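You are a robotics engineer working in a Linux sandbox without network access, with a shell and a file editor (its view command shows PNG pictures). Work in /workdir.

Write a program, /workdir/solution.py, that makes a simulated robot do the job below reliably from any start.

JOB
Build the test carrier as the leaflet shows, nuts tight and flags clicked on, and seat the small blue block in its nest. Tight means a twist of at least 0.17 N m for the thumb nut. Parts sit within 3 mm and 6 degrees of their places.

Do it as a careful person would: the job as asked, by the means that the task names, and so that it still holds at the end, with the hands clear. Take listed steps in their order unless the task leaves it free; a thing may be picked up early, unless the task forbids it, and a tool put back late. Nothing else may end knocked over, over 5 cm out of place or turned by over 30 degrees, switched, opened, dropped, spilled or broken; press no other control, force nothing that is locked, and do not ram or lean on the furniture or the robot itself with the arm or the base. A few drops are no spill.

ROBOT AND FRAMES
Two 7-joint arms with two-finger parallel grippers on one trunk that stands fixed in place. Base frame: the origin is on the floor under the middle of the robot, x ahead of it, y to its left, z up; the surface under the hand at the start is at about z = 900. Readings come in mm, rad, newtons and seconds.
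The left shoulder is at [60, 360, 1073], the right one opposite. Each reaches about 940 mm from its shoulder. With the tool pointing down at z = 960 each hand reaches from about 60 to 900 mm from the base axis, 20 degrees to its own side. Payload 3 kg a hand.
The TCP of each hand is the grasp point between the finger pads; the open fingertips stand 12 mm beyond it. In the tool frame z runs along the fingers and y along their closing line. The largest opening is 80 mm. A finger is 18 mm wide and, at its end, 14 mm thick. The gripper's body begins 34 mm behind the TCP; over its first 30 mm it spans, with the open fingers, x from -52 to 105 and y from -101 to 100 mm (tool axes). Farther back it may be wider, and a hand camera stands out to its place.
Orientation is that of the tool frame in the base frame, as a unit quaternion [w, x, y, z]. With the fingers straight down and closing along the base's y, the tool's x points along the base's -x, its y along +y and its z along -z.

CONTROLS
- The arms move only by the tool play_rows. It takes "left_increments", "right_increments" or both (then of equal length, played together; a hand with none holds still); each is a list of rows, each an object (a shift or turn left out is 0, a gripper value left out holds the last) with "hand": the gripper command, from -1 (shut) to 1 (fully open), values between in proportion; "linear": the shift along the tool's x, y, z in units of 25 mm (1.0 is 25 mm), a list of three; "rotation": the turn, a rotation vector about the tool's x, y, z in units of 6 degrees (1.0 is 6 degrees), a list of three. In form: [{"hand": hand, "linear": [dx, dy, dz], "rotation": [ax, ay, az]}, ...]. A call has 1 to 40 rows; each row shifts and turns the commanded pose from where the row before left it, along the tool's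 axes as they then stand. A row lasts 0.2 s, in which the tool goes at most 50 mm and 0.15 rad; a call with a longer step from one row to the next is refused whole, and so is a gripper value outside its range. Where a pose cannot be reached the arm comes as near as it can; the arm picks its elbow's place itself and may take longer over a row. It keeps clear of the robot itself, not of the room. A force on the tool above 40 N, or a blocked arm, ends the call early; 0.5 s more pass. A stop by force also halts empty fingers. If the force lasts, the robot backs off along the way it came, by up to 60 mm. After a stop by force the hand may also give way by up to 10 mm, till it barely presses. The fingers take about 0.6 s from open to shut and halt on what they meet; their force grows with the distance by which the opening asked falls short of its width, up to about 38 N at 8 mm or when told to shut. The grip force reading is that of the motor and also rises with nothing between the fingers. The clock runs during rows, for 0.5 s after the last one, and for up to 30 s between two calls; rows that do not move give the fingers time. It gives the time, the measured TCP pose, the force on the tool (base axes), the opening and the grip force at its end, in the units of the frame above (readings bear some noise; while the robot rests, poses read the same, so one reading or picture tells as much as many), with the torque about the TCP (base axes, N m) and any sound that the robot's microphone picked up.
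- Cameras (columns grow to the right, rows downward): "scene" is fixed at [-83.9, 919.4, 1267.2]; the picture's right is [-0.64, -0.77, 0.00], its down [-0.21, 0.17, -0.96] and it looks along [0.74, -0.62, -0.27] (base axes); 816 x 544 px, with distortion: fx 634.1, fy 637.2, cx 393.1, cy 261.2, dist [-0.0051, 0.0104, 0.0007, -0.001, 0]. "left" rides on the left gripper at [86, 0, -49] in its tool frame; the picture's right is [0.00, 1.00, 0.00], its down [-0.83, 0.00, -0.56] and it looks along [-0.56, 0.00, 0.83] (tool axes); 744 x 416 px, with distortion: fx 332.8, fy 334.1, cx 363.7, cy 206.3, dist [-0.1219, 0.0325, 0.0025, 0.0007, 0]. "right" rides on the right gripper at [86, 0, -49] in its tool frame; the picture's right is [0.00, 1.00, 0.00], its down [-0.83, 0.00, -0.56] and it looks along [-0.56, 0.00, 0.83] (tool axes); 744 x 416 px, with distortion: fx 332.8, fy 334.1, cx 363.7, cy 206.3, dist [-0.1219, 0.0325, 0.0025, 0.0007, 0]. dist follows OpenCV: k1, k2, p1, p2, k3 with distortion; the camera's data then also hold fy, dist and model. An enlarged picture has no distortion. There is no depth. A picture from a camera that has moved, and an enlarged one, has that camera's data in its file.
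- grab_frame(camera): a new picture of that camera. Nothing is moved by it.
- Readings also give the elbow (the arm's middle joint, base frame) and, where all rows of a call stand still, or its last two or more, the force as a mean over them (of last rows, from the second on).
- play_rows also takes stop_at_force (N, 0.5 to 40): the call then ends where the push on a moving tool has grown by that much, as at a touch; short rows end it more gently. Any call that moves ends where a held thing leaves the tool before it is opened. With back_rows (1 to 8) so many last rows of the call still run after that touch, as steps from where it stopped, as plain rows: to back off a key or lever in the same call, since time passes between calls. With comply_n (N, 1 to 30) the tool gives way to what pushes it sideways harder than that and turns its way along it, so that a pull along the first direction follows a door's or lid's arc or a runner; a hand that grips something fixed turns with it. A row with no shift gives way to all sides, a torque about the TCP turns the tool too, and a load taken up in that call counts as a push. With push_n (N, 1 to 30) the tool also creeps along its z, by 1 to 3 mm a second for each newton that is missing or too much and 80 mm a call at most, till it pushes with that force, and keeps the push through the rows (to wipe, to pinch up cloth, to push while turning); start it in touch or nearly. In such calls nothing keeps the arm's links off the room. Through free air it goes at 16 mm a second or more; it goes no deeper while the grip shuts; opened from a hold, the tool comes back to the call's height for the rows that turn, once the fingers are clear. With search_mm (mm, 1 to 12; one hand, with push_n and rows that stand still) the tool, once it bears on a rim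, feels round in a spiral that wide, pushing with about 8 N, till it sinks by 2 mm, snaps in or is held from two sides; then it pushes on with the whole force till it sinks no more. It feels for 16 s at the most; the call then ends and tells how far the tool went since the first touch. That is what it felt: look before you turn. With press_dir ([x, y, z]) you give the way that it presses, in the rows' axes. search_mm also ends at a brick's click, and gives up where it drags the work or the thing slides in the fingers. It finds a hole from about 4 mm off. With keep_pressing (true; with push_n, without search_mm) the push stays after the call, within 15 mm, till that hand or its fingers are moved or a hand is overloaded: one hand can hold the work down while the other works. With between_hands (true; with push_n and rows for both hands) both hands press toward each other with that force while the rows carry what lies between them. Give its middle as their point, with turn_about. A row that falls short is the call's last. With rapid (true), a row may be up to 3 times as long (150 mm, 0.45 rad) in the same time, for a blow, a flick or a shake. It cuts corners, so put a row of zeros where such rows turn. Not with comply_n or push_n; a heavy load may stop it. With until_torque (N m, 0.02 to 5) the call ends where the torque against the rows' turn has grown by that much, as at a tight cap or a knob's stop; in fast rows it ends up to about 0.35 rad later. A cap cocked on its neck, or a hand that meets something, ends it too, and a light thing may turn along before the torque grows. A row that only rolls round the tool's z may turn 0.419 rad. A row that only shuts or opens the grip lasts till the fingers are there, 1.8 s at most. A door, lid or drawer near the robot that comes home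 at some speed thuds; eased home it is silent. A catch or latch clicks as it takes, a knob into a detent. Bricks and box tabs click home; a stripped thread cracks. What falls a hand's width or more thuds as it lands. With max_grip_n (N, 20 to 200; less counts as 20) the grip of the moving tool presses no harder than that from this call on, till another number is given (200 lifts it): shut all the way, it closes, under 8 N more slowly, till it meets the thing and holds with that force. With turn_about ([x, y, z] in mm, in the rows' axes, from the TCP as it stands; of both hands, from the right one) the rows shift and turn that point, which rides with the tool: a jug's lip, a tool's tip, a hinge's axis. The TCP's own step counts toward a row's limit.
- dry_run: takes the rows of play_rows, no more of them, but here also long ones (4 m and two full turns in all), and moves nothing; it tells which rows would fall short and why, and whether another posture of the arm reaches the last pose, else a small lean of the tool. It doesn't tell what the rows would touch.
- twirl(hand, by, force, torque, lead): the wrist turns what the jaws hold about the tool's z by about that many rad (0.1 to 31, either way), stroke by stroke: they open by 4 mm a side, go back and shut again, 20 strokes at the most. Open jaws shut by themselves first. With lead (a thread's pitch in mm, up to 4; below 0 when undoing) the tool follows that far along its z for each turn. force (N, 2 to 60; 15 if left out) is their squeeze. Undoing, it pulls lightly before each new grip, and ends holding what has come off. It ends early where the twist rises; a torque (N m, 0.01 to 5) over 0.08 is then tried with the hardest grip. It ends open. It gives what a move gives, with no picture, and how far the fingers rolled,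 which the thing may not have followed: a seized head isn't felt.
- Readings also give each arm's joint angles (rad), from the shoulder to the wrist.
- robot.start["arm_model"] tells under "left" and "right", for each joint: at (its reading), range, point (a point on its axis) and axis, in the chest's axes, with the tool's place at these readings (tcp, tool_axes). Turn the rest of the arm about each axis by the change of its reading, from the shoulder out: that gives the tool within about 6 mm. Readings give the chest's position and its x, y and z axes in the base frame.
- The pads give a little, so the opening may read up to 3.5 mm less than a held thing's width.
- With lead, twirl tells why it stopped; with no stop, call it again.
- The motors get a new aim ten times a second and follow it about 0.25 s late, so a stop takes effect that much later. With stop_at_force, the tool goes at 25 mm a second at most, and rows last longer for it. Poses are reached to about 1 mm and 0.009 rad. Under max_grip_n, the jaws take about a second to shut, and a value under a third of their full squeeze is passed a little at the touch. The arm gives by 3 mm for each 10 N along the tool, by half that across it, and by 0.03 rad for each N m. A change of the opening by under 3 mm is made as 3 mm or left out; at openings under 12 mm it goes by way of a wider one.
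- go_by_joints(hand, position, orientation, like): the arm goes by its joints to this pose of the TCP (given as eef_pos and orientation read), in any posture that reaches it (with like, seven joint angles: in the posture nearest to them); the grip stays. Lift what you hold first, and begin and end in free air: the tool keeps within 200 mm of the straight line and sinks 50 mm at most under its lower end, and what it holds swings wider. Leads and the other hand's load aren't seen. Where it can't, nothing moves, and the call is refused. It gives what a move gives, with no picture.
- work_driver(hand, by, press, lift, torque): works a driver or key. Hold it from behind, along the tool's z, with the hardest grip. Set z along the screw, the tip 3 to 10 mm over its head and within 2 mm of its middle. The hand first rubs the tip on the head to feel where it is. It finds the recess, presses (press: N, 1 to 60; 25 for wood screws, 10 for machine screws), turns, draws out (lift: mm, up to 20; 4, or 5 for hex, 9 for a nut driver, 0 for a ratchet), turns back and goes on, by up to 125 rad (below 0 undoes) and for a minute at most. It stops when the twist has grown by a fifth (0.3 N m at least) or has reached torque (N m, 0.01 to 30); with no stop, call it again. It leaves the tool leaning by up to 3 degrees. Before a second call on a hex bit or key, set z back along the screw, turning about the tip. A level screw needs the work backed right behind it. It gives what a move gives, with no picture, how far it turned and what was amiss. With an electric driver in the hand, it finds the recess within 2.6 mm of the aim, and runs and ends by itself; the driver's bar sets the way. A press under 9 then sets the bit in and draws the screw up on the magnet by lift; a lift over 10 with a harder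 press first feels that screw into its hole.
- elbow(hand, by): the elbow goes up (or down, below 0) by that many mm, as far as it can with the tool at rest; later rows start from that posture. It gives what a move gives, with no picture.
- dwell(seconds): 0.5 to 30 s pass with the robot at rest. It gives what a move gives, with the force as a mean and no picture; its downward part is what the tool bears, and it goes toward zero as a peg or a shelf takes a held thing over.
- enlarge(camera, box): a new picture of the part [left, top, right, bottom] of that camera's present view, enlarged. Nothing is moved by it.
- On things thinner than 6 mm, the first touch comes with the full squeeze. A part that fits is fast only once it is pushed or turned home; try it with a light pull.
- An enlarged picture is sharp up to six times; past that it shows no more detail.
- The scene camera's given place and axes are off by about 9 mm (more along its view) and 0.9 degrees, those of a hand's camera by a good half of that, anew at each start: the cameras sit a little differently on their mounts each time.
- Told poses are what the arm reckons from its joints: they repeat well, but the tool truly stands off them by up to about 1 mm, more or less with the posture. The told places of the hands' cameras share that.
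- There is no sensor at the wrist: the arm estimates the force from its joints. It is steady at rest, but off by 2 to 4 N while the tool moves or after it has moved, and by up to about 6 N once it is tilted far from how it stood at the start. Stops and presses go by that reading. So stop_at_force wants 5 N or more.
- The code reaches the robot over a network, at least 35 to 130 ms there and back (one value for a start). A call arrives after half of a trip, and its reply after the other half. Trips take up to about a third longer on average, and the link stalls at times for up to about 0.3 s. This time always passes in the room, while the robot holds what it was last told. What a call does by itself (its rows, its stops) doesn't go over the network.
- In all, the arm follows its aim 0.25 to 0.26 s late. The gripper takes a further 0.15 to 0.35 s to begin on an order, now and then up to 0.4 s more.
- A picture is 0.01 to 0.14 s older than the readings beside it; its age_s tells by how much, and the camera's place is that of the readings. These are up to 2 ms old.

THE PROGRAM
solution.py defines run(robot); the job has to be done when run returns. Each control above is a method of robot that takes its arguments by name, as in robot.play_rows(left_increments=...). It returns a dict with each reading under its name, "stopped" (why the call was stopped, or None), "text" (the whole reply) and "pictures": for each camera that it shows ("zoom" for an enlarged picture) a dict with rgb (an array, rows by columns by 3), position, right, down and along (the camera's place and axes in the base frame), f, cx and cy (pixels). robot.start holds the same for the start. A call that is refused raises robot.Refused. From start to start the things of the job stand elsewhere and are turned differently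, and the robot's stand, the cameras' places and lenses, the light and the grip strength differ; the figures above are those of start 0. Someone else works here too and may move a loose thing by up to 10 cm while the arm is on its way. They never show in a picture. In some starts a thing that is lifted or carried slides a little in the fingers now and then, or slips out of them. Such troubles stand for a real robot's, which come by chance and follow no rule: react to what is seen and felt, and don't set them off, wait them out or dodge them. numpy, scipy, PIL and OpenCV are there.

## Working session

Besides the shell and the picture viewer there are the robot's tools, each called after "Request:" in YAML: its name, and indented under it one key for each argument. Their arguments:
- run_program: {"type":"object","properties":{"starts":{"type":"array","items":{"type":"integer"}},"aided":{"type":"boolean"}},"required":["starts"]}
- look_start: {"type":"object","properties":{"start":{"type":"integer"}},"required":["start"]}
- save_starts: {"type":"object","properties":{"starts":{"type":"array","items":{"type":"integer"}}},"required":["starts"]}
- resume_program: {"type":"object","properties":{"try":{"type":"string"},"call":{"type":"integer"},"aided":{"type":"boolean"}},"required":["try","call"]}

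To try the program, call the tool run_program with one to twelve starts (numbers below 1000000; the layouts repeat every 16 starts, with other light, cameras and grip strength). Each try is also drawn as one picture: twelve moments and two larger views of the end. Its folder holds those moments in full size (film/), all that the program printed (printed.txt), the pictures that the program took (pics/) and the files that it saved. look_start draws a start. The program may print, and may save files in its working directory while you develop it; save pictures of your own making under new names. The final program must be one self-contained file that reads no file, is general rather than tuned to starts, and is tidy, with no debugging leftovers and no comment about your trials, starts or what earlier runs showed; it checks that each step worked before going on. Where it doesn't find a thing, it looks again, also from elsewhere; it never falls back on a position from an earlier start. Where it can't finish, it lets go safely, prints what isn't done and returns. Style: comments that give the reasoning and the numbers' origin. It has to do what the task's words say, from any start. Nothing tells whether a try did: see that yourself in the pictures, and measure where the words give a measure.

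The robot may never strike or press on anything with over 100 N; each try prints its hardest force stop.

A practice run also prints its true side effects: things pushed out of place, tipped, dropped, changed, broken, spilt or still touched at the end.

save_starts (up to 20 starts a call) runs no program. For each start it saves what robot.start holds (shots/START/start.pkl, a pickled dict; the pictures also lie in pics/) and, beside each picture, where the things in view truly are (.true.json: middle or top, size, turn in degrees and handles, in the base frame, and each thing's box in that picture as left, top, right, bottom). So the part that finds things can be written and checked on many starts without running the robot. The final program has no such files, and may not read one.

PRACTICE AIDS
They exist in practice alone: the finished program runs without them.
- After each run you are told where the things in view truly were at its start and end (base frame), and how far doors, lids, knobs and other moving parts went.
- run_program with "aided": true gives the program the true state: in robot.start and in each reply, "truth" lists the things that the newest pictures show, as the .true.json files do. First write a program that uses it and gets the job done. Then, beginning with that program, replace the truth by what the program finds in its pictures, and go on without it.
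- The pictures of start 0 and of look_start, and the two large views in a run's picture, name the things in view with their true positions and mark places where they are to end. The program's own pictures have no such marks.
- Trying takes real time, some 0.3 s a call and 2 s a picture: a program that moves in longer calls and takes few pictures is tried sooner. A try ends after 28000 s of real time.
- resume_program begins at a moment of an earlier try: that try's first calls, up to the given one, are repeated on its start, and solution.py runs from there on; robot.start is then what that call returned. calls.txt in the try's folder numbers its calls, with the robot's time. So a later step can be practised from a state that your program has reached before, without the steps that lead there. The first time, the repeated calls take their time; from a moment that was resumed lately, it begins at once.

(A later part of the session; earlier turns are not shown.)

Request:
run_program:
  starts: [1014,1009,1018,1023,1013,1020,1011,1017,1022,1010,1008,1021]
  aided: true

```text
start 1014: the program ran to its end; ended at 917 s after 407 calls; force stops 0; side effects: none; picture: runs/029_start1014/film.png
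truly, at the start (base frame, mm): belt jig middle [594.0, 76.0, 935.0], turned -105.0 degrees; belt bracket middle [568.0, 214.0, 915.0], turned 0.0 degrees; carrier puck middle [586.0, -89.0, 912.0], turned -172.0 degrees; spacer middle [770.0, 27.0, 908.0], turned -23.0 degrees; washer middle [472.0, 62.0, 914.0], turned -100.0 degrees; spacer middle [492.0, -147.0, 908.0], turned 49.0 degrees; washer middle [462.0, 9.0, 914.0], turned -100.0 degrees; small block middle [808.0, -48.0, 922.0], turned -18.0 degrees; thumb nut middle [719.0, -72.0, 913.0], turned -36.0 degrees; sensor flag middle [463.0, -39.0, 913.0], turned -26.0 degrees; thumb nut middle [555.0, -247.0, 913.0], turned -99.0 degrees; sensor flag middle [671.0, -169.0, 913.0], turned -12.0 degrees; parts rest middle [568.0, 214.0, 906.0], turned 0.0 degrees; carrier leaflet middle [577.0, 464.0, 1033.0], turned -88.0 degrees; parts rest middle [467.0, 36.0, 906.0], turned -10.0 degrees; plastic cup middle [750.0, 220.0, 938.0], turned -90.0 degrees
truly, at the end (base frame, mm): belt jig middle [591.0, 76.0, 935.0], turned -107.0 degrees; belt bracket middle [591.0, 76.0, 926.0], turned 73.0 degrees; carrier puck middle [591.0, 76.0, 956.0], turned -107.0 degrees; spacer middle [603.0, 114.0, 937.0], turned -25.0 degrees; washer middle [603.0, 114.0, 955.0], turned -92.0 degrees; spacer middle [579.0, 37.0, 937.0], turned 61.0 degrees; washer middle [579.0, 38.0, 955.0], turned -92.0 degrees; small block middle [591.0, 76.0, 976.0], turned 73.0 degrees; thumb nut middle [603.0, 114.0, 970.0], turned -47.0 degrees; sensor flag middle [553.0, 88.0, 967.0], turned -88.0 degrees; thumb nut middle [579.0, 38.0, 970.0], turned -95.0 degrees; sensor flag middle [629.0, 64.0, 967.0], turned 15.0 degrees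; carrier leaflet middle [577.0, 464.0, 1033.0], turned -88.0 degrees
truly, parts that move: main switch turns from 0 (shut) to 90 (open) degrees: 0 at the start, 0 to 0 on the way, 0 at the end
Setback: the bracket does not go on.
The carrier is built, its nuts are tight, its flags clicked on, and the block is in its nest.

start 1009: the program ran to its end; ended at 781 s after 384 calls; force stops 0; side effects: none; picture: runs/029_start1009/film.png
truly, at the start (base frame, mm): belt jig middle [638.0, 48.0, 935.0], turned 90.0 degrees; belt bracket middle [599.0, 179.0, 915.0], turned 2.0 degrees; carrier puck middle [648.0, -107.0, 912.0], turned -4.0 degrees; spacer middle [517.0, -118.0, 908.0], turned 74.0 degrees; washer middle [532.0, 105.0, 914.0], turned -101.0 degrees; spacer middle [789.0, 6.0, 908.0], turned 33.0 degrees; washer middle [521.0, 53.0, 914.0], turned -101.0 degrees; small block middle [892.0, 7.0, 922.0], turned -83.0 degrees; thumb nut middle [707.0, -245.0, 913.0], turned 165.0 degrees; sensor flag middle [774.0, -112.0, 913.0], turned -152.0 degrees; thumb nut middle [660.0, -192.0, 913.0], turned 104.0 degrees; sensor flag middle [541.0, -63.0, 913.0], turned 161.0 degrees; parts rest middle [599.0, 179.0, 906.0], turned 2.0 degrees; parts rest middle [526.0, 79.0, 906.0], turned -11.0 degrees; plastic cup middle [800.0, 220.0, 938.0], turned -90.0 degrees; carrier leaflet middle [611.0, 484.0, 1033.0], turned -85.0 degrees
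truly, at the end (base frame, mm): belt jig middle [637.0, 49.0, 935.0], turned 90.0 degrees; belt bracket middle [638.0, 49.0, 926.0], turned 90.0 degrees; carrier puck middle [637.0, 49.0, 956.0], turned 89.0 degrees; spacer middle [637.0, 9.0, 937.0], turned 88.0 degrees; washer middle [637.0, 88.0, 955.0], turned -107.0 degrees; spacer middle [637.0, 89.0, 937.0], turned 48.0 degrees; washer middle [637.0, 9.0, 955.0], turned -103.0 degrees; small block middle [637.0, 49.0, 976.0], turned 179.0 degrees; thumb nut middle [637.0, 9.0, 970.0], turned 154.0 degrees; sensor flag middle [597.0, 49.0, 967.0], turned -138.0 degrees; thumb nut middle [637.0, 89.0, 970.0], turned 96.0 degrees; sensor flag middle [677.0, 48.0, 967.0], turned 115.0 degrees; carrier leaflet middle [611.0, 484.0, 1033.0], turned -85.0 degrees
truly, parts that move: main switch turns from 0 (shut) to 90 (open) degrees: 0 at the start, 0 to 0 on the way, 0 at the end; first lane key slides from 0 (shut) to 5 (open) mm: -0 at the start, -0 to -0 on the way, -0 at the end; sugar syrup pump slides from 0 (shut) to 13 (open) mm: -0 at the start, -0 to -0 on the way, -0 at the end
The carrier is built, its nuts are tight, its flags clicked on, and the block is in its nest.

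start 1018: the program ran to its end; ended at 812 s after 391 calls; force stops 0; side effects: none; picture: runs/029_start1018/film.png
truly, at the start (base frame, mm): belt jig middle [672.0, 73.0, 935.0], turned 86.0 degrees; belt bracket middle [560.0, 248.0, 915.0], turned -27.0 degrees; carrier puck middle [574.0, -92.0, 912.0], turned 78.0 degrees; spacer middle [730.0, 183.0, 908.0], turned 86.0 degrees; washer middle [562.0, 168.0, 914.0], turned -93.0 degrees; spacer middle [845.0, 72.0, 908.0], turned 154.0 degrees; washer middle [559.0, 114.0, 914.0], turned -93.0 degrees; small block middle [769.0, 38.0, 922.0], turned -11.0 degrees; thumb nut middle [642.0, -204.0, 913.0], turned 8.0 degrees; sensor flag middle [720.0, -37.0, 913.0], turned -110.0 degrees; thumb nut middle [672.0, -48.0, 913.0], turned -14.0 degrees; sensor flag middle [552.0, 56.0, 913.0], turned -61.0 degrees; parts rest middle [560.0, 248.0, 906.0], turned -27.0 degrees; parts rest middle [560.0, 141.0, 906.0], turned -3.0 degrees; carrier leaflet middle [629.0, 528.0, 1033.0], turned -90.0 degrees; plastic cup middle [800.0, 270.0, 938.0], turned -90.0 degrees
truly, at the end (base frame, mm): belt jig middle [672.0, 74.0, 935.0], turned 87.0 degrees; belt bracket middle [672.0, 73.0, 926.0], turned -93.0 degrees; carrier puck middle [672.0, 74.0, 956.0], turned 87.0 degrees; spacer middle [675.0, 113.0, 937.0], turned 98.0 degrees; washer middle [670.0, 33.0, 955.0], turned -94.0 degrees; spacer middle [670.0, 34.0, 937.0], turned 152.0 degrees; washer middle [674.0, 113.0, 955.0], turned -112.0 degrees; small block middle [672.0, 73.0, 976.0], turned 87.0 degrees; thumb nut middle [670.0, 34.0, 970.0], turned -3.0 degrees; sensor flag middle [712.0, 72.0, 967.0], turned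 126.0 degrees; thumb nut middle [674.0, 114.0, 970.0], turned -25.0 degrees; sensor flag middle [632.0, 76.0, 967.0], turned -34.0 degrees; carrier leaflet middle [629.0, 528.0, 1033.0], turned -90.0 degrees
truly, parts that move: main switch turns from 0 (shut) to 90 (open) degrees: 0 at the start, 0 to 0 on the way, 0 at the end; sugar syrup pump slides from 0 (shut) to 13 (open) mm: -0 at the start, -0 to -0 on the way, -0 at the end
The carrier is built, its nuts are tight, its flags clicked on, and the block is in its nest.

start 1023: the program ran to its end; ended at 1062 s after 482 calls; force stops 0; side effects: none; picture: runs/029_start1023/film.png
truly, at the start (base frame, mm): belt jig middle [623.0, 32.0, 935.0], turned -100.0 degrees; belt bracket middle [561.0, 160.0, 915.0], turned -14.0 degrees; carrier puck middle [706.0, -183.0, 912.0], turned -153.0 degrees; spacer middle [867.0, -71.0, 908.0], turned -64.0 degrees; washer middle [527.0, 31.0, 914.0], turned -106.0 degrees; spacer middle [547.0, -78.0, 908.0], turned -4.0 degrees; washer middle [513.0, -21.0, 914.0], turned -106.0 degrees; small block middle [769.0, -61.0, 922.0], turned 68.0 degrees; thumb nut middle [501.0, -179.0, 913.0], turned -165.0 degrees; sensor flag middle [732.0, 87.0, 913.0], turned 70.0 degrees; thumb nut middle [572.0, -144.0, 913.0], turned 106.0 degrees; sensor flag middle [605.0, -309.0, 913.0], turned 57.0 degrees; parts rest middle [561.0, 160.0, 906.0], turned -14.0 degrees; carrier leaflet middle [624.0, 427.0, 1033.0], turned -87.0 degrees; parts rest middle [520.0, 5.0, 906.0], turned -16.0 degrees; plastic cup middle [800.0, 170.0, 938.0], turned -90.0 degrees
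truly, at the end (base frame, mm): belt jig middle [623.0, 31.0, 935.0], turned -100.0 degrees; belt bracket middle [623.0, 31.0, 926.0], turned -100.0 degrees; carrier puck middle [623.0, 31.0, 956.0], turned -101.0 degrees; spacer middle [616.0, -9.0, 937.0], turned -42.0 degrees; washer middle [630.0, 70.0, 955.0], turned -55.0 degrees; spacer middle [630.0, 70.0, 937.0], turned 19.0 degrees; washer middle [615.0, -9.0, 955.0], turned -85.0 degrees; small block middle [623.0, 31.0, 976.0], turned 79.0 degrees; thumb nut middle [616.0, -9.0, 970.0], turned 177.0 degrees; sensor flag middle [583.0, 38.0, 967.0], turned -120.0 degrees; thumb nut middle [630.0, 70.0, 970.0], turned 107.0 degrees; sensor flag middle [662.0, 23.0, 967.0], turned 134.0 degrees; carrier leaflet middle [624.0, 427.0, 1033.0], turned -87.0 degrees
truly, parts that move: main switch turns from 0 (shut) to 90 (open) degrees: 0 at the start, 0 to 0 on the way, 0 at the end; sugar syrup pump slides from 0 (shut) to 13 (open) mm: -0 at the start, -0 to -0 on the way, -0 at the end
Setback: the flag has not come along.
Stopped: the puck is nowhere to be seen. Not done: thumb nut, flag, flag, block.

start 1013: the program ran to its end; ended at 803 s after 387 calls; force stops 0; side effects: none; picture: runs/029_start1013/film.png
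truly, at the start (base frame, mm): belt jig middle [571.0, 53.0, 935.0], turned -96.0 degrees; belt bracket middle [630.0, 209.0, 915.0], turned 2.0 degrees; carrier puck middle [615.0, -105.0, 912.0], turned -90.0 degrees; spacer middle [531.0, 191.0, 908.0], turned -48.0 degrees; washer middle [465.0, 29.0, 914.0], turned -92.0 degrees; spacer middle [665.0, 134.0, 908.0], turned 9.0 degrees; washer middle [464.0, -25.0, 914.0], turned -92.0 degrees; small block middle [749.0, -37.0, 922.0], turned 94.0 degrees; thumb nut middle [641.0, -265.0, 913.0], turned -103.0 degrees; sensor flag middle [461.0, 176.0, 913.0], turned 83.0 degrees; thumb nut middle [476.0, -85.0, 913.0], turned -38.0 degrees; sensor flag middle [575.0, -259.0, 913.0], turned 49.0 degrees; carrier leaflet middle [571.0, 477.0, 1033.0], turned -83.0 degrees; parts rest middle [630.0, 209.0, 906.0], turned 2.0 degrees; plastic cup middle [750.0, 220.0, 938.0], turned -90.0 degrees; parts rest middle [464.0, 2.0, 906.0], turned -2.0 degrees
truly, at the end (base frame, mm): belt jig middle [571.0, 53.0, 935.0], turned -97.0 degrees; belt bracket middle [571.0, 53.0, 926.0], turned 83.0 degrees; carrier puck middle [571.0, 53.0, 956.0], turned -97.0 degrees; spacer middle [566.0, 13.0, 937.0], turned -78.0 degrees; washer middle [576.0, 93.0, 955.0], turned -62.0 degrees; spacer middle [576.0, 92.0, 937.0], turned 1.0 degrees; washer middle [566.0, 13.0, 955.0], turned -82.0 degrees; small block middle [571.0, 53.0, 976.0], turned 82.0 degrees; thumb nut middle [566.0, 13.0, 970.0], turned -104.0 degrees; sensor flag middle [531.0, 58.0, 967.0], turned -14.0 degrees; thumb nut middle [576.0, 92.0, 970.0], turned -47.0 degrees; sensor flag middle [611.0, 48.0, 967.0], turned 87.0 degrees; carrier leaflet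 middle [571.0, 477.0, 1033.0], turned -83.0 degrees
truly, parts that move: main switch turns from 0 (shut) to 90 (open) degrees: 0 at the start, 0 to 0 on the way, 0 at the end; first lane key slides from 0 (shut) to 5 (open) mm: -0 at the start, -0 to -0 on the way, -0 at the end
The carrier is built, its nuts are tight, its flags clicked on, and the block is in its nest.

start 1020: the program ran to its end; ended at 412 s after 132 calls; force stops 0; side effects: tc bracket is still touched; picture: runs/029_start1020/film.png
truly, at the start (base frame, mm): belt jig middle [576.0, 80.0, 935.0], turned -93.0 degrees; belt bracket middle [545.0, 222.0, 915.0], turned -29.0 degrees; carrier puck middle [748.0, -36.0, 912.0], turned -15.0 degrees; spacer middle [663.0, 121.0, 908.0], turned 82.0 degrees; washer middle [481.0, 150.0, 914.0], turned -89.0 degrees; spacer middle [464.0, -33.0, 908.0], turned -175.0 degrees; washer middle [482.0, 96.0, 914.0], turned -89.0 degrees; small block middle [573.0, -164.0, 922.0], turned -74.0 degrees; thumb nut middle [686.0, -255.0, 913.0], turned -179.0 degrees; sensor flag middle [602.0, -105.0, 913.0], turned 118.0 degrees; thumb nut middle [820.0, -207.0, 913.0], turned 21.0 degrees; sensor flag middle [623.0, -38.0, 913.0], turned 67.0 degrees; parts rest middle [545.0, 222.0, 906.0], turned -29.0 degrees; parts rest middle [481.0, 123.0, 906.0], turned 1.0 degrees; carrier leaflet middle [586.0, 516.0, 1033.0], turned -87.0 degrees; plastic cup middle [750.0, 220.0, 938.0], turned -90.0 degrees
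truly, at the end (base frame, mm): belt jig middle [576.0, 80.0, 935.0], turned -93.0 degrees; belt bracket middle [297.0, 520.0, 1243.0], turned 0.0 degrees; carrier puck middle [748.0, -36.0, 912.0], turned -15.0 degrees; spacer middle [663.0, 121.0, 908.0], turned 82.0 degrees; washer middle [481.0, 150.0, 914.0], turned -89.0 degrees; spacer middle [464.0, -33.0, 908.0], turned -175.0 degrees; washer middle [482.0, 96.0, 914.0], turned -89.0 degrees; small block middle [573.0, -164.0, 922.0], turned -74.0 degrees; thumb nut middle [686.0, -255.0, 913.0], turned -179.0 degrees; sensor flag middle [602.0, -105.0, 913.0], turned 118.0 degrees; thumb nut middle [820.0, -207.0, 913.0], turned 21.0 degrees; sensor flag middle [623.0, -38.0, 913.0], turned 67.0 degrees; carrier leaflet middle [586.0, 516.0, 1033.0], turned -87.0 degrees
truly, parts that move: main switch turns from 0 (shut) to 90 (open) degrees: 0 at the start, 0 to 0 on the way, 0 at the end
Setback: the jig is not where it was.
Stopped: the jig is nowhere to be seen. Not done: bracket, spacer, spacer, puck, washer, washer, thumb nut, thumb nut, flag, flag, block.

start 1011: the program ran to its end; ended at 890 s after 409 calls; force stops 0; side effects: none; picture: runs/029_start1011/film.png
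truly, at the start (base frame, mm): belt jig middle [530.0, 10.0, 935.0], turned -90.0 degrees; belt bracket middle [519.0, 139.0, 915.0], turned 2.0 degrees; carrier puck middle [566.0, -139.0, 912.0], turned 91.0 degrees; spacer middle [793.0, -66.0, 908.0], turned 113.0 degrees; washer middle [430.0, 19.0, 914.0], turned -78.0 degrees; spacer middle [678.0, -47.0, 908.0], turned -81.0 degrees; washer middle [441.0, -34.0, 914.0], turned -78.0 degrees; small block middle [673.0, -216.0, 922.0], turned 24.0 degrees; thumb nut middle [433.0, -325.0, 913.0], turned 163.0 degrees; sensor flag middle [636.0, 52.0, 913.0], turned -97.0 degrees; thumb nut middle [614.0, -46.0, 913.0], turned 0.0 degrees; sensor flag middle [480.0, -137.0, 913.0], turned 157.0 degrees; spirit measure middle [710.0, 280.0, 944.0], turned -90.0 degrees; plastic cup middle [700.0, 170.0, 938.0], turned -90.0 degrees; carrier leaflet middle [534.0, 439.0, 1033.0], turned -86.0 degrees; sugar syrup pump middle [922.0, 150.0, 1115.0], slid to -0.0 (shut 0.0, open 13.0)
truly, at the end (base frame, mm): belt jig middle [528.0, 11.0, 935.0], turned -91.0 degrees; belt bracket middle [528.0, 11.0, 926.0], turned 89.0 degrees; carrier puck middle [528.0, 11.0, 956.0], turned 89.0 degrees; spacer middle [527.0, -29.0, 937.0], turned 106.0 degrees; spacer middle [528.0, 50.0, 937.0], turned -82.0 degrees; washer middle [527.0, -30.0, 955.0], turned -76.0 degrees; small block middle [528.0, 11.0, 976.0], turned 89.0 degrees; thumb nut middle [527.0, -29.0, 970.0], turned 149.0 degrees; sensor flag middle [568.0, 10.0, 967.0], turned -115.0 degrees; thumb nut middle [529.0, 51.0, 970.0], turned -21.0 degrees; sensor flag middle [488.0, 12.0, 967.0], turned 125.0 degrees; carrier leaflet middle [534.0, 439.0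, 1033.0], turned -86.0 degrees
truly, parts that move: sugar syrup pump slides from 0 (shut) to 13 (open) mm: -0 at the start, -0 to -0 on the way, -0 at the end
Setback: the puck has moved.
Setback: the puck has not come along.
The carrier is built, its nuts are tight, its flags clicked on, and the block is in its nest.

start 1017: the program ran to its end; ended at 810 s after 388 calls; force stops 0; side effects: none; picture: runs/029_start1017/film.png
truly, at the start (base frame, mm): belt jig middle [475.0, 48.0, 935.0], turned 87.0 degrees; belt bracket middle [526.0, 176.0, 915.0], turned -9.0 degrees; carrier puck middle [450.0, -112.0, 912.0], turned 1.0 degrees; spacer middle [617.0, -235.0, 908.0], turned -54.0 degrees; washer middle [368.0, 125.0, 914.0], turned -84.0 degrees; spacer middle [529.0, -222.0, 908.0], turned 70.0 degrees; washer middle [373.0, 71.0, 914.0], turned -84.0 degrees; small block middle [744.0, -105.0, 922.0], turned -88.0 degrees; thumb nut middle [526.0, -307.0, 913.0], turned -75.0 degrees; sensor flag middle [595.0, -28.0, 913.0], turned 24.0 degrees; thumb nut middle [394.0, -193.0, 913.0], turned -99.0 degrees; sensor flag middle [581.0, -178.0, 913.0], turned 133.0 degrees; plastic cup middle [650.0, 170.0, 938.0], turned -90.0 degrees; spirit measure middle [660.0, 280.0, 944.0], turned -90.0 degrees; sugar syrup pump middle [872.0, 150.0, 1115.0], slid to -0.0 (shut 0.0, open 13.0); parts rest middle [526.0, 176.0, 906.0], turned -9.0 degrees
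truly, at the end (base frame, mm): belt jig middle [475.0, 48.0, 935.0], turned 87.0 degrees; belt bracket middle [475.0, 47.0, 926.0], turned 86.0 degrees; carrier puck middle [475.0, 48.0, 956.0], turned 86.0 degrees; spacer middle [473.0, 8.0, 937.0], turned -28.0 degrees; spacer middle [477.0, 88.0, 937.0], turned 96.0 degrees; washer middle [477.0, 88.0, 955.0], turned -108.0 degrees; small block middle [475.0, 48.0, 976.0], turned 177.0 degrees; thumb nut middle [472.0, 8.0, 970.0], turned -57.0 degrees; sensor flag middle [435.0, 51.0, 967.0], turned 110.0 degrees; thumb nut middle [477.0, 88.0, 970.0], turned -94.0 degrees; sensor flag middle [515.0, 46.0, 967.0], turned 158.0 degrees; carrier leaflet middle [477.0, 461.0, 1033.0], turned -84.0 degrees
truly, parts that move: sugar syrup pump slides from 0 (shut) to 13 (open) mm: -0 at the start, -0 to -0 on the way, -0 at the end; main switch turns from 0 (shut) to 90 (open) degrees: 0 at the start, 0 to 0 on the way, 0 at the end
The carrier is built, its nuts are tight, its flags clicked on, and the block is in its nest.

start 1022: the program ran to its end; ended at 820 s after 397 calls; force stops 0; side effects: none; picture: runs/029_start1022/film.png
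truly, at the start (base frame, mm): belt jig middle [474.0, 139.0, 935.0], turned -100.0 degrees; belt bracket middle [416.0, 275.0, 915.0], turned -10.0 degrees; carrier puck middle [781.0, -11.0, 912.0], turned -72.0 degrees; spacer middle [399.0, 24.0, 908.0], turned 41.0 degrees; washer middle [366.0, 131.0, 914.0], turned -90.0 degrees; spacer middle [429.0, -34.0, 908.0], turned -37.0 degrees; washer middle [366.0, 77.0, 914.0], turned -90.0 degrees; small block middle [592.0, 107.0, 922.0], turned 100.0 degrees; thumb nut middle [406.0, -103.0, 913.0], turned 178.0 degrees; sensor flag middle [682.0, 86.0, 913.0], turned -46.0 degrees; thumb nut middle [516.0, -151.0, 913.0], turned 64.0 degrees; sensor flag middle [511.0, -217.0, 913.0], turned 43.0 degrees; plastic cup middle [650.0, 320.0, 938.0], turned -90.0 degrees; plastic cup middle [660.0, 200.0, 938.0], turned -90.0 degrees; parts rest middle [416.0, 275.0, 906.0], turned -10.0 degrees; carrier leaflet middle [467.0, 558.0, 1033.0], turned -84.0 degrees
truly, at the end (base frame, mm): belt jig middle [474.0, 139.0, 935.0], turned -101.0 degrees; belt bracket middle [474.0, 139.0, 926.0], turned -101.0 degrees; carrier puck middle [474.0, 139.0, 956.0], turned -100.0 degrees; spacer middle [482.0, 178.0, 937.0], turned 44.0 degrees; washer middle [482.0, 178.0, 955.0], turned -73.0 degrees; washer middle [467.0, 99.0, 955.0], turned -88.0 degrees; small block middle [474.0, 139.0, 976.0], turned 170.0 degrees; thumb nut middle [481.0, 178.0, 970.0], turned -171.0 degrees; sensor flag middle [435.0, 146.0, 967.0], turned -116.0 degrees; thumb nut middle [467.0, 99.0, 970.0], turned 57.0 degrees; sensor flag middle [514.0, 132.0, 967.0], turned 62.0 degrees; carrier leaflet middle [467.0, 558.0, 1033.0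], turned -84.0 degrees; parts rest middle [416.0, 275.0, 906.0], turned -10.0 degrees
truly, parts that move: sugar syrup pump slides from 0 (shut) to 13 (open) mm: -0 at the start, -0 to -0 on the way, -0 at the end; main switch turns from 0 (shut) to 90 (open) degrees: 0 at the start, 0 to 0 on the way, 0 at the end; first lane key slides from 0 (shut) to 5 (open) mm: -0 at the start, -0 to -0 on the way, -0 at the end; second lane key slides from 0 (shut) to 5 (open) mm: -0 at the start, -0 to -0 on the way, -0 at the end
Setback: the puck has moved.
The carrier is built, its nuts are tight, its flags clicked on, and the block is in its nest.

start 1010: the program ran to its end; ended at 1133 s after 505 calls; force stops 0; side effects: none; picture: runs/029_start1010/film.png
truly, at the start (base frame, mm): belt jig middle [534.0, 51.0, 935.0], turned -101.0 degrees; belt bracket middle [519.0, 207.0, 915.0], turned -5.0 degrees; carrier puck middle [538.0, -135.0, 912.0], turned -106.0 degrees; spacer middle [692.0, -91.0, 908.0], turned -170.0 degrees; washer middle [413.0, 126.0, 914.0], turned -91.0 degrees; spacer middle [644.0, 109.0, 908.0], turned 165.0 degrees; washer middle [412.0, 72.0, 914.0], turned -91.0 degrees; small block middle [757.0, -160.0, 922.0], turned -89.0 degrees; thumb nut middle [660.0, -198.0, 913.0], turned -75.0 degrees; sensor flag middle [445.0, -56.0, 913.0], turned -154.0 degrees; thumb nut middle [470.0, -241.0, 913.0], turned 55.0 degrees; sensor flag middle [528.0, -257.0, 913.0], turned 106.0 degrees; plastic cup middle [700.0, 220.0, 938.0], turned -90.0 degrees; parts rest middle [519.0, 207.0, 906.0], turned -5.0 degrees; spirit measure middle [710.0, 330.0, 944.0], turned -90.0 degrees; plastic cup middle [710.0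, 100.0, 938.0], turned -90.0 degrees
truly, at the end (base frame, mm): belt jig middle [534.0, 51.0, 935.0], turned -101.0 degrees; belt bracket middle [534.0, 50.0, 926.0], turned -101.0 degrees; carrier puck middle [534.0, 51.0, 956.0], turned -101.0 degrees; spacer middle [527.0, 11.0, 937.0], turned -151.0 degrees; washer middle [541.0, 90.0, 955.0], turned -114.0 degrees; spacer middle [541.0, 90.0, 937.0], turned -146.0 degrees; washer middle [526.0, 12.0, 955.0], turned -11.0 degrees; small block middle [535.0, 51.0, 976.0], turned 169.0 degrees; thumb nut middle [541.0, 90.0, 970.0], turned -65.0 degrees; sensor flag middle [495.0, 59.0, 967.0], turned -164.0 degrees; thumb nut middle [527.0, 11.0, 970.0], turned 51.0 degrees; sensor flag middle [573.0, 43.0, 967.0], turned 118.0 degrees; carrier leaflet middle [539.0, 501.0, 1033.0], turned -86.0 degrees
truly, parts that move: sugar syrup pump slides from 0 (shut) to 13 (open) mm: -0 at the start, -0 to -0 on the way, -0 at the end; main switch turns from 0 (shut) to 90 (open) degrees: 0 at the start, 0 to 0 on the way, 0 at the end; first lane key slides from 0 (shut) to 5 (open) mm: -0 at the start, -0 to -0 on the way, -0 at the end
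Setback: the spacer has moved.
Setback: the spacer has not come along.
Setback: the flag has not come along.
Setback: a part has slipped out of the right hand.
solution.py:543: UserWarning: Gimbal lock detected. Setting third angle to zero since it is not possible to uniquely determine all angles.
  match = fit([(view, thing) for view in views], freedom, (reach, reach * 0.6, reach * 0.35), others)
solution.py:2099: UserWarning: Gimbal lock detected. Setting third angle to zero since it is not possible to uniquely determine all angles.
  if after: after(self,r,*a)
The carrier is built, its nuts are tight, its flags clicked on, and the block is in its nest.

start 1008: the program ran to its end; ended at 823 s after 383 calls; force stops 0; side effects: none; picture: runs/029_start1008/film.png
truly, at the start (base frame, mm): belt jig middle [684.0, 220.0, 935.0], turned -76.0 degrees; belt bracket middle [575.0, 375.0, 915.0], turned -2.0 degrees; carrier puck middle [658.0, 62.0, 912.0], turned -174.0 degrees; spacer middle [551.0, 23.0, 908.0], turned -44.0 degrees; washer middle [535.0, 169.0, 914.0], turned -91.0 degrees; spacer middle [553.0, 226.0, 908.0], turned 94.0 degrees; washer middle [533.0, 115.0, 914.0], turned -91.0 degrees; small block middle [942.0, 119.0, 922.0], turned -138.0 degrees; thumb nut middle [557.0, -66.0, 913.0], turned -30.0 degrees; sensor flag middle [649.0, -32.0, 913.0], turned 125.0 degrees; thumb nut middle [654.0, -153.0, 913.0], turned 57.0 degrees; sensor flag middle [702.0, -47.0, 913.0], turned -103.0 degrees; parts rest middle [575.0, 375.0, 906.0], turned -2.0 degrees; parts rest middle [534.0, 142.0, 906.0], turned -1.0 degrees; carrier leaflet middle [631.0, 655.0, 1033.0], turned -87.0 degrees; plastic cup middle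 [800.0, 370.0, 938.0], turned -90.0 degrees
truly, at the end (base frame, mm): belt jig middle [683.0, 221.0, 935.0], turned -76.0 degrees; belt bracket middle [684.0, 221.0, 926.0], turned -76.0 degrees; carrier puck middle [683.0, 222.0, 956.0], turned -77.0 degrees; spacer middle [693.0, 182.0, 937.0], turned -46.0 degrees; washer middle [674.0, 260.0, 955.0], turned -78.0 degrees; spacer middle [674.0, 260.0, 937.0], turned 109.0 degrees; washer middle [693.0, 183.0, 955.0], turned -62.0 degrees; small block middle [684.0, 221.0, 976.0], turned -77.0 degrees; thumb nut middle [674.0, 260.0, 970.0], turned -33.0 degrees; sensor flag middle [645.0, 212.0, 967.0], turned 60.0 degrees; thumb nut middle [693.0, 182.0, 970.0], turned 58.0 degrees; sensor flag middle [722.0, 231.0, 967.0], turned -88.0 degrees; carrier leaflet middle [631.0, 655.0, 1033.0], turned -87.0 degrees; parts rest middle [575.0, 375.0, 906.0], turned -2.0 degrees
truly, parts that move: first lane key slides from 0 (shut) to 5 (open) mm: -0 at the start, -0 to -0 on the way, -0 at the end; main switch turns from 0 (shut) to 90 (open) degrees: 0 at the start, 0 to 0 on the way, 0 at the end; second lane key slides from 0 (shut) to 5 (open) mm: -0 at the start, -0 to -0 on the way, -0 at the end; sugar syrup pump slides from 0 (shut) to 13 (open) mm: -0 at the start, -0 to -0 on the way, -0 at the end
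The carrier is built, its nuts are tight, its flags clicked on, and the block is in its nest.

start 1021: the program ran to its end; ended at 802 s after 399 calls; force stops 0; side effects: none; picture: runs/029_start1021/film.png
truly, at the start (base frame, mm): belt jig middle [551.0, 84.0, 935.0], turned 12.0 degrees; belt bracket middle [492.0, 197.0, 915.0], turned -14.0 degrees; carrier puck middle [506.0, -190.0, 912.0], turned 101.0 degrees; spacer middle [505.0, -37.0, 908.0], turned -165.0 degrees; washer middle [423.0, 75.0, 914.0], turned -103.0 degrees; spacer middle [709.0, -13.0, 908.0], turned 4.0 degrees; washer middle [412.0, 23.0, 914.0], turned -103.0 degrees; small block middle [802.0, 50.0, 922.0], turned 18.0 degrees; thumb nut middle [775.0, -248.0, 913.0], turned -105.0 degrees; sensor flag middle [763.0, -57.0, 913.0], turned -167.0 degrees; thumb nut middle [631.0, -129.0, 913.0], turned 0.0 degrees; sensor flag middle [408.0, -151.0, 913.0], turned -37.0 degrees; plastic cup middle [700.0, 220.0, 938.0], turned -90.0 degrees; spirit measure middle [710.0, 330.0, 944.0], turned -90.0 degrees; parts rest middle [492.0, 197.0, 906.0], turned -14.0 degrees; plastic cup middle [710.0, 100.0, 938.0], turned -90.0 degrees
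truly, at the end (base frame, mm): belt jig middle [550.0, 84.0, 935.0], turned 12.0 degrees; belt bracket middle [550.0, 85.0, 926.0], turned 12.0 degrees; carrier puck middle [550.0, 84.0, 956.0], turned -167.0 degrees; spacer middle [589.0, 93.0, 937.0], turned -168.0 degrees; spacer middle [511.0, 76.0, 937.0], turned 17.0 degrees; small block middle [550.0, 84.0, 976.0], turned 13.0 degrees; thumb nut middle [511.0, 76.0, 970.0], turned -86.0 degrees; sensor flag middle [559.0, 45.0, 967.0], turned -94.0 degrees; thumb nut middle [589.0, 93.0, 970.0], turned -12.0 degrees; sensor flag middle [541.0, 123.0, 967.0], turned -24.0 degrees; carrier leaflet middle [539.0, 502.0, 1033.0], turned -87.0 degrees
truly, parts that move: sugar syrup pump slides from 0 (shut) to 13 (open) mm: -0 at the start, -0 to -0 on the way, -0 at the end; main switch turns from 0 (shut) to 90 (open) degrees: 0 at the start, 0 to 0 on the way, 0 at the end; first cup carrier slides from 0 (shut) to 395 (open) mm: 0 at the start, 0 to 0 on the way, 0 at the end
The carrier is built, its nuts are tight, its flags clicked on, and the block is in its nest.
```

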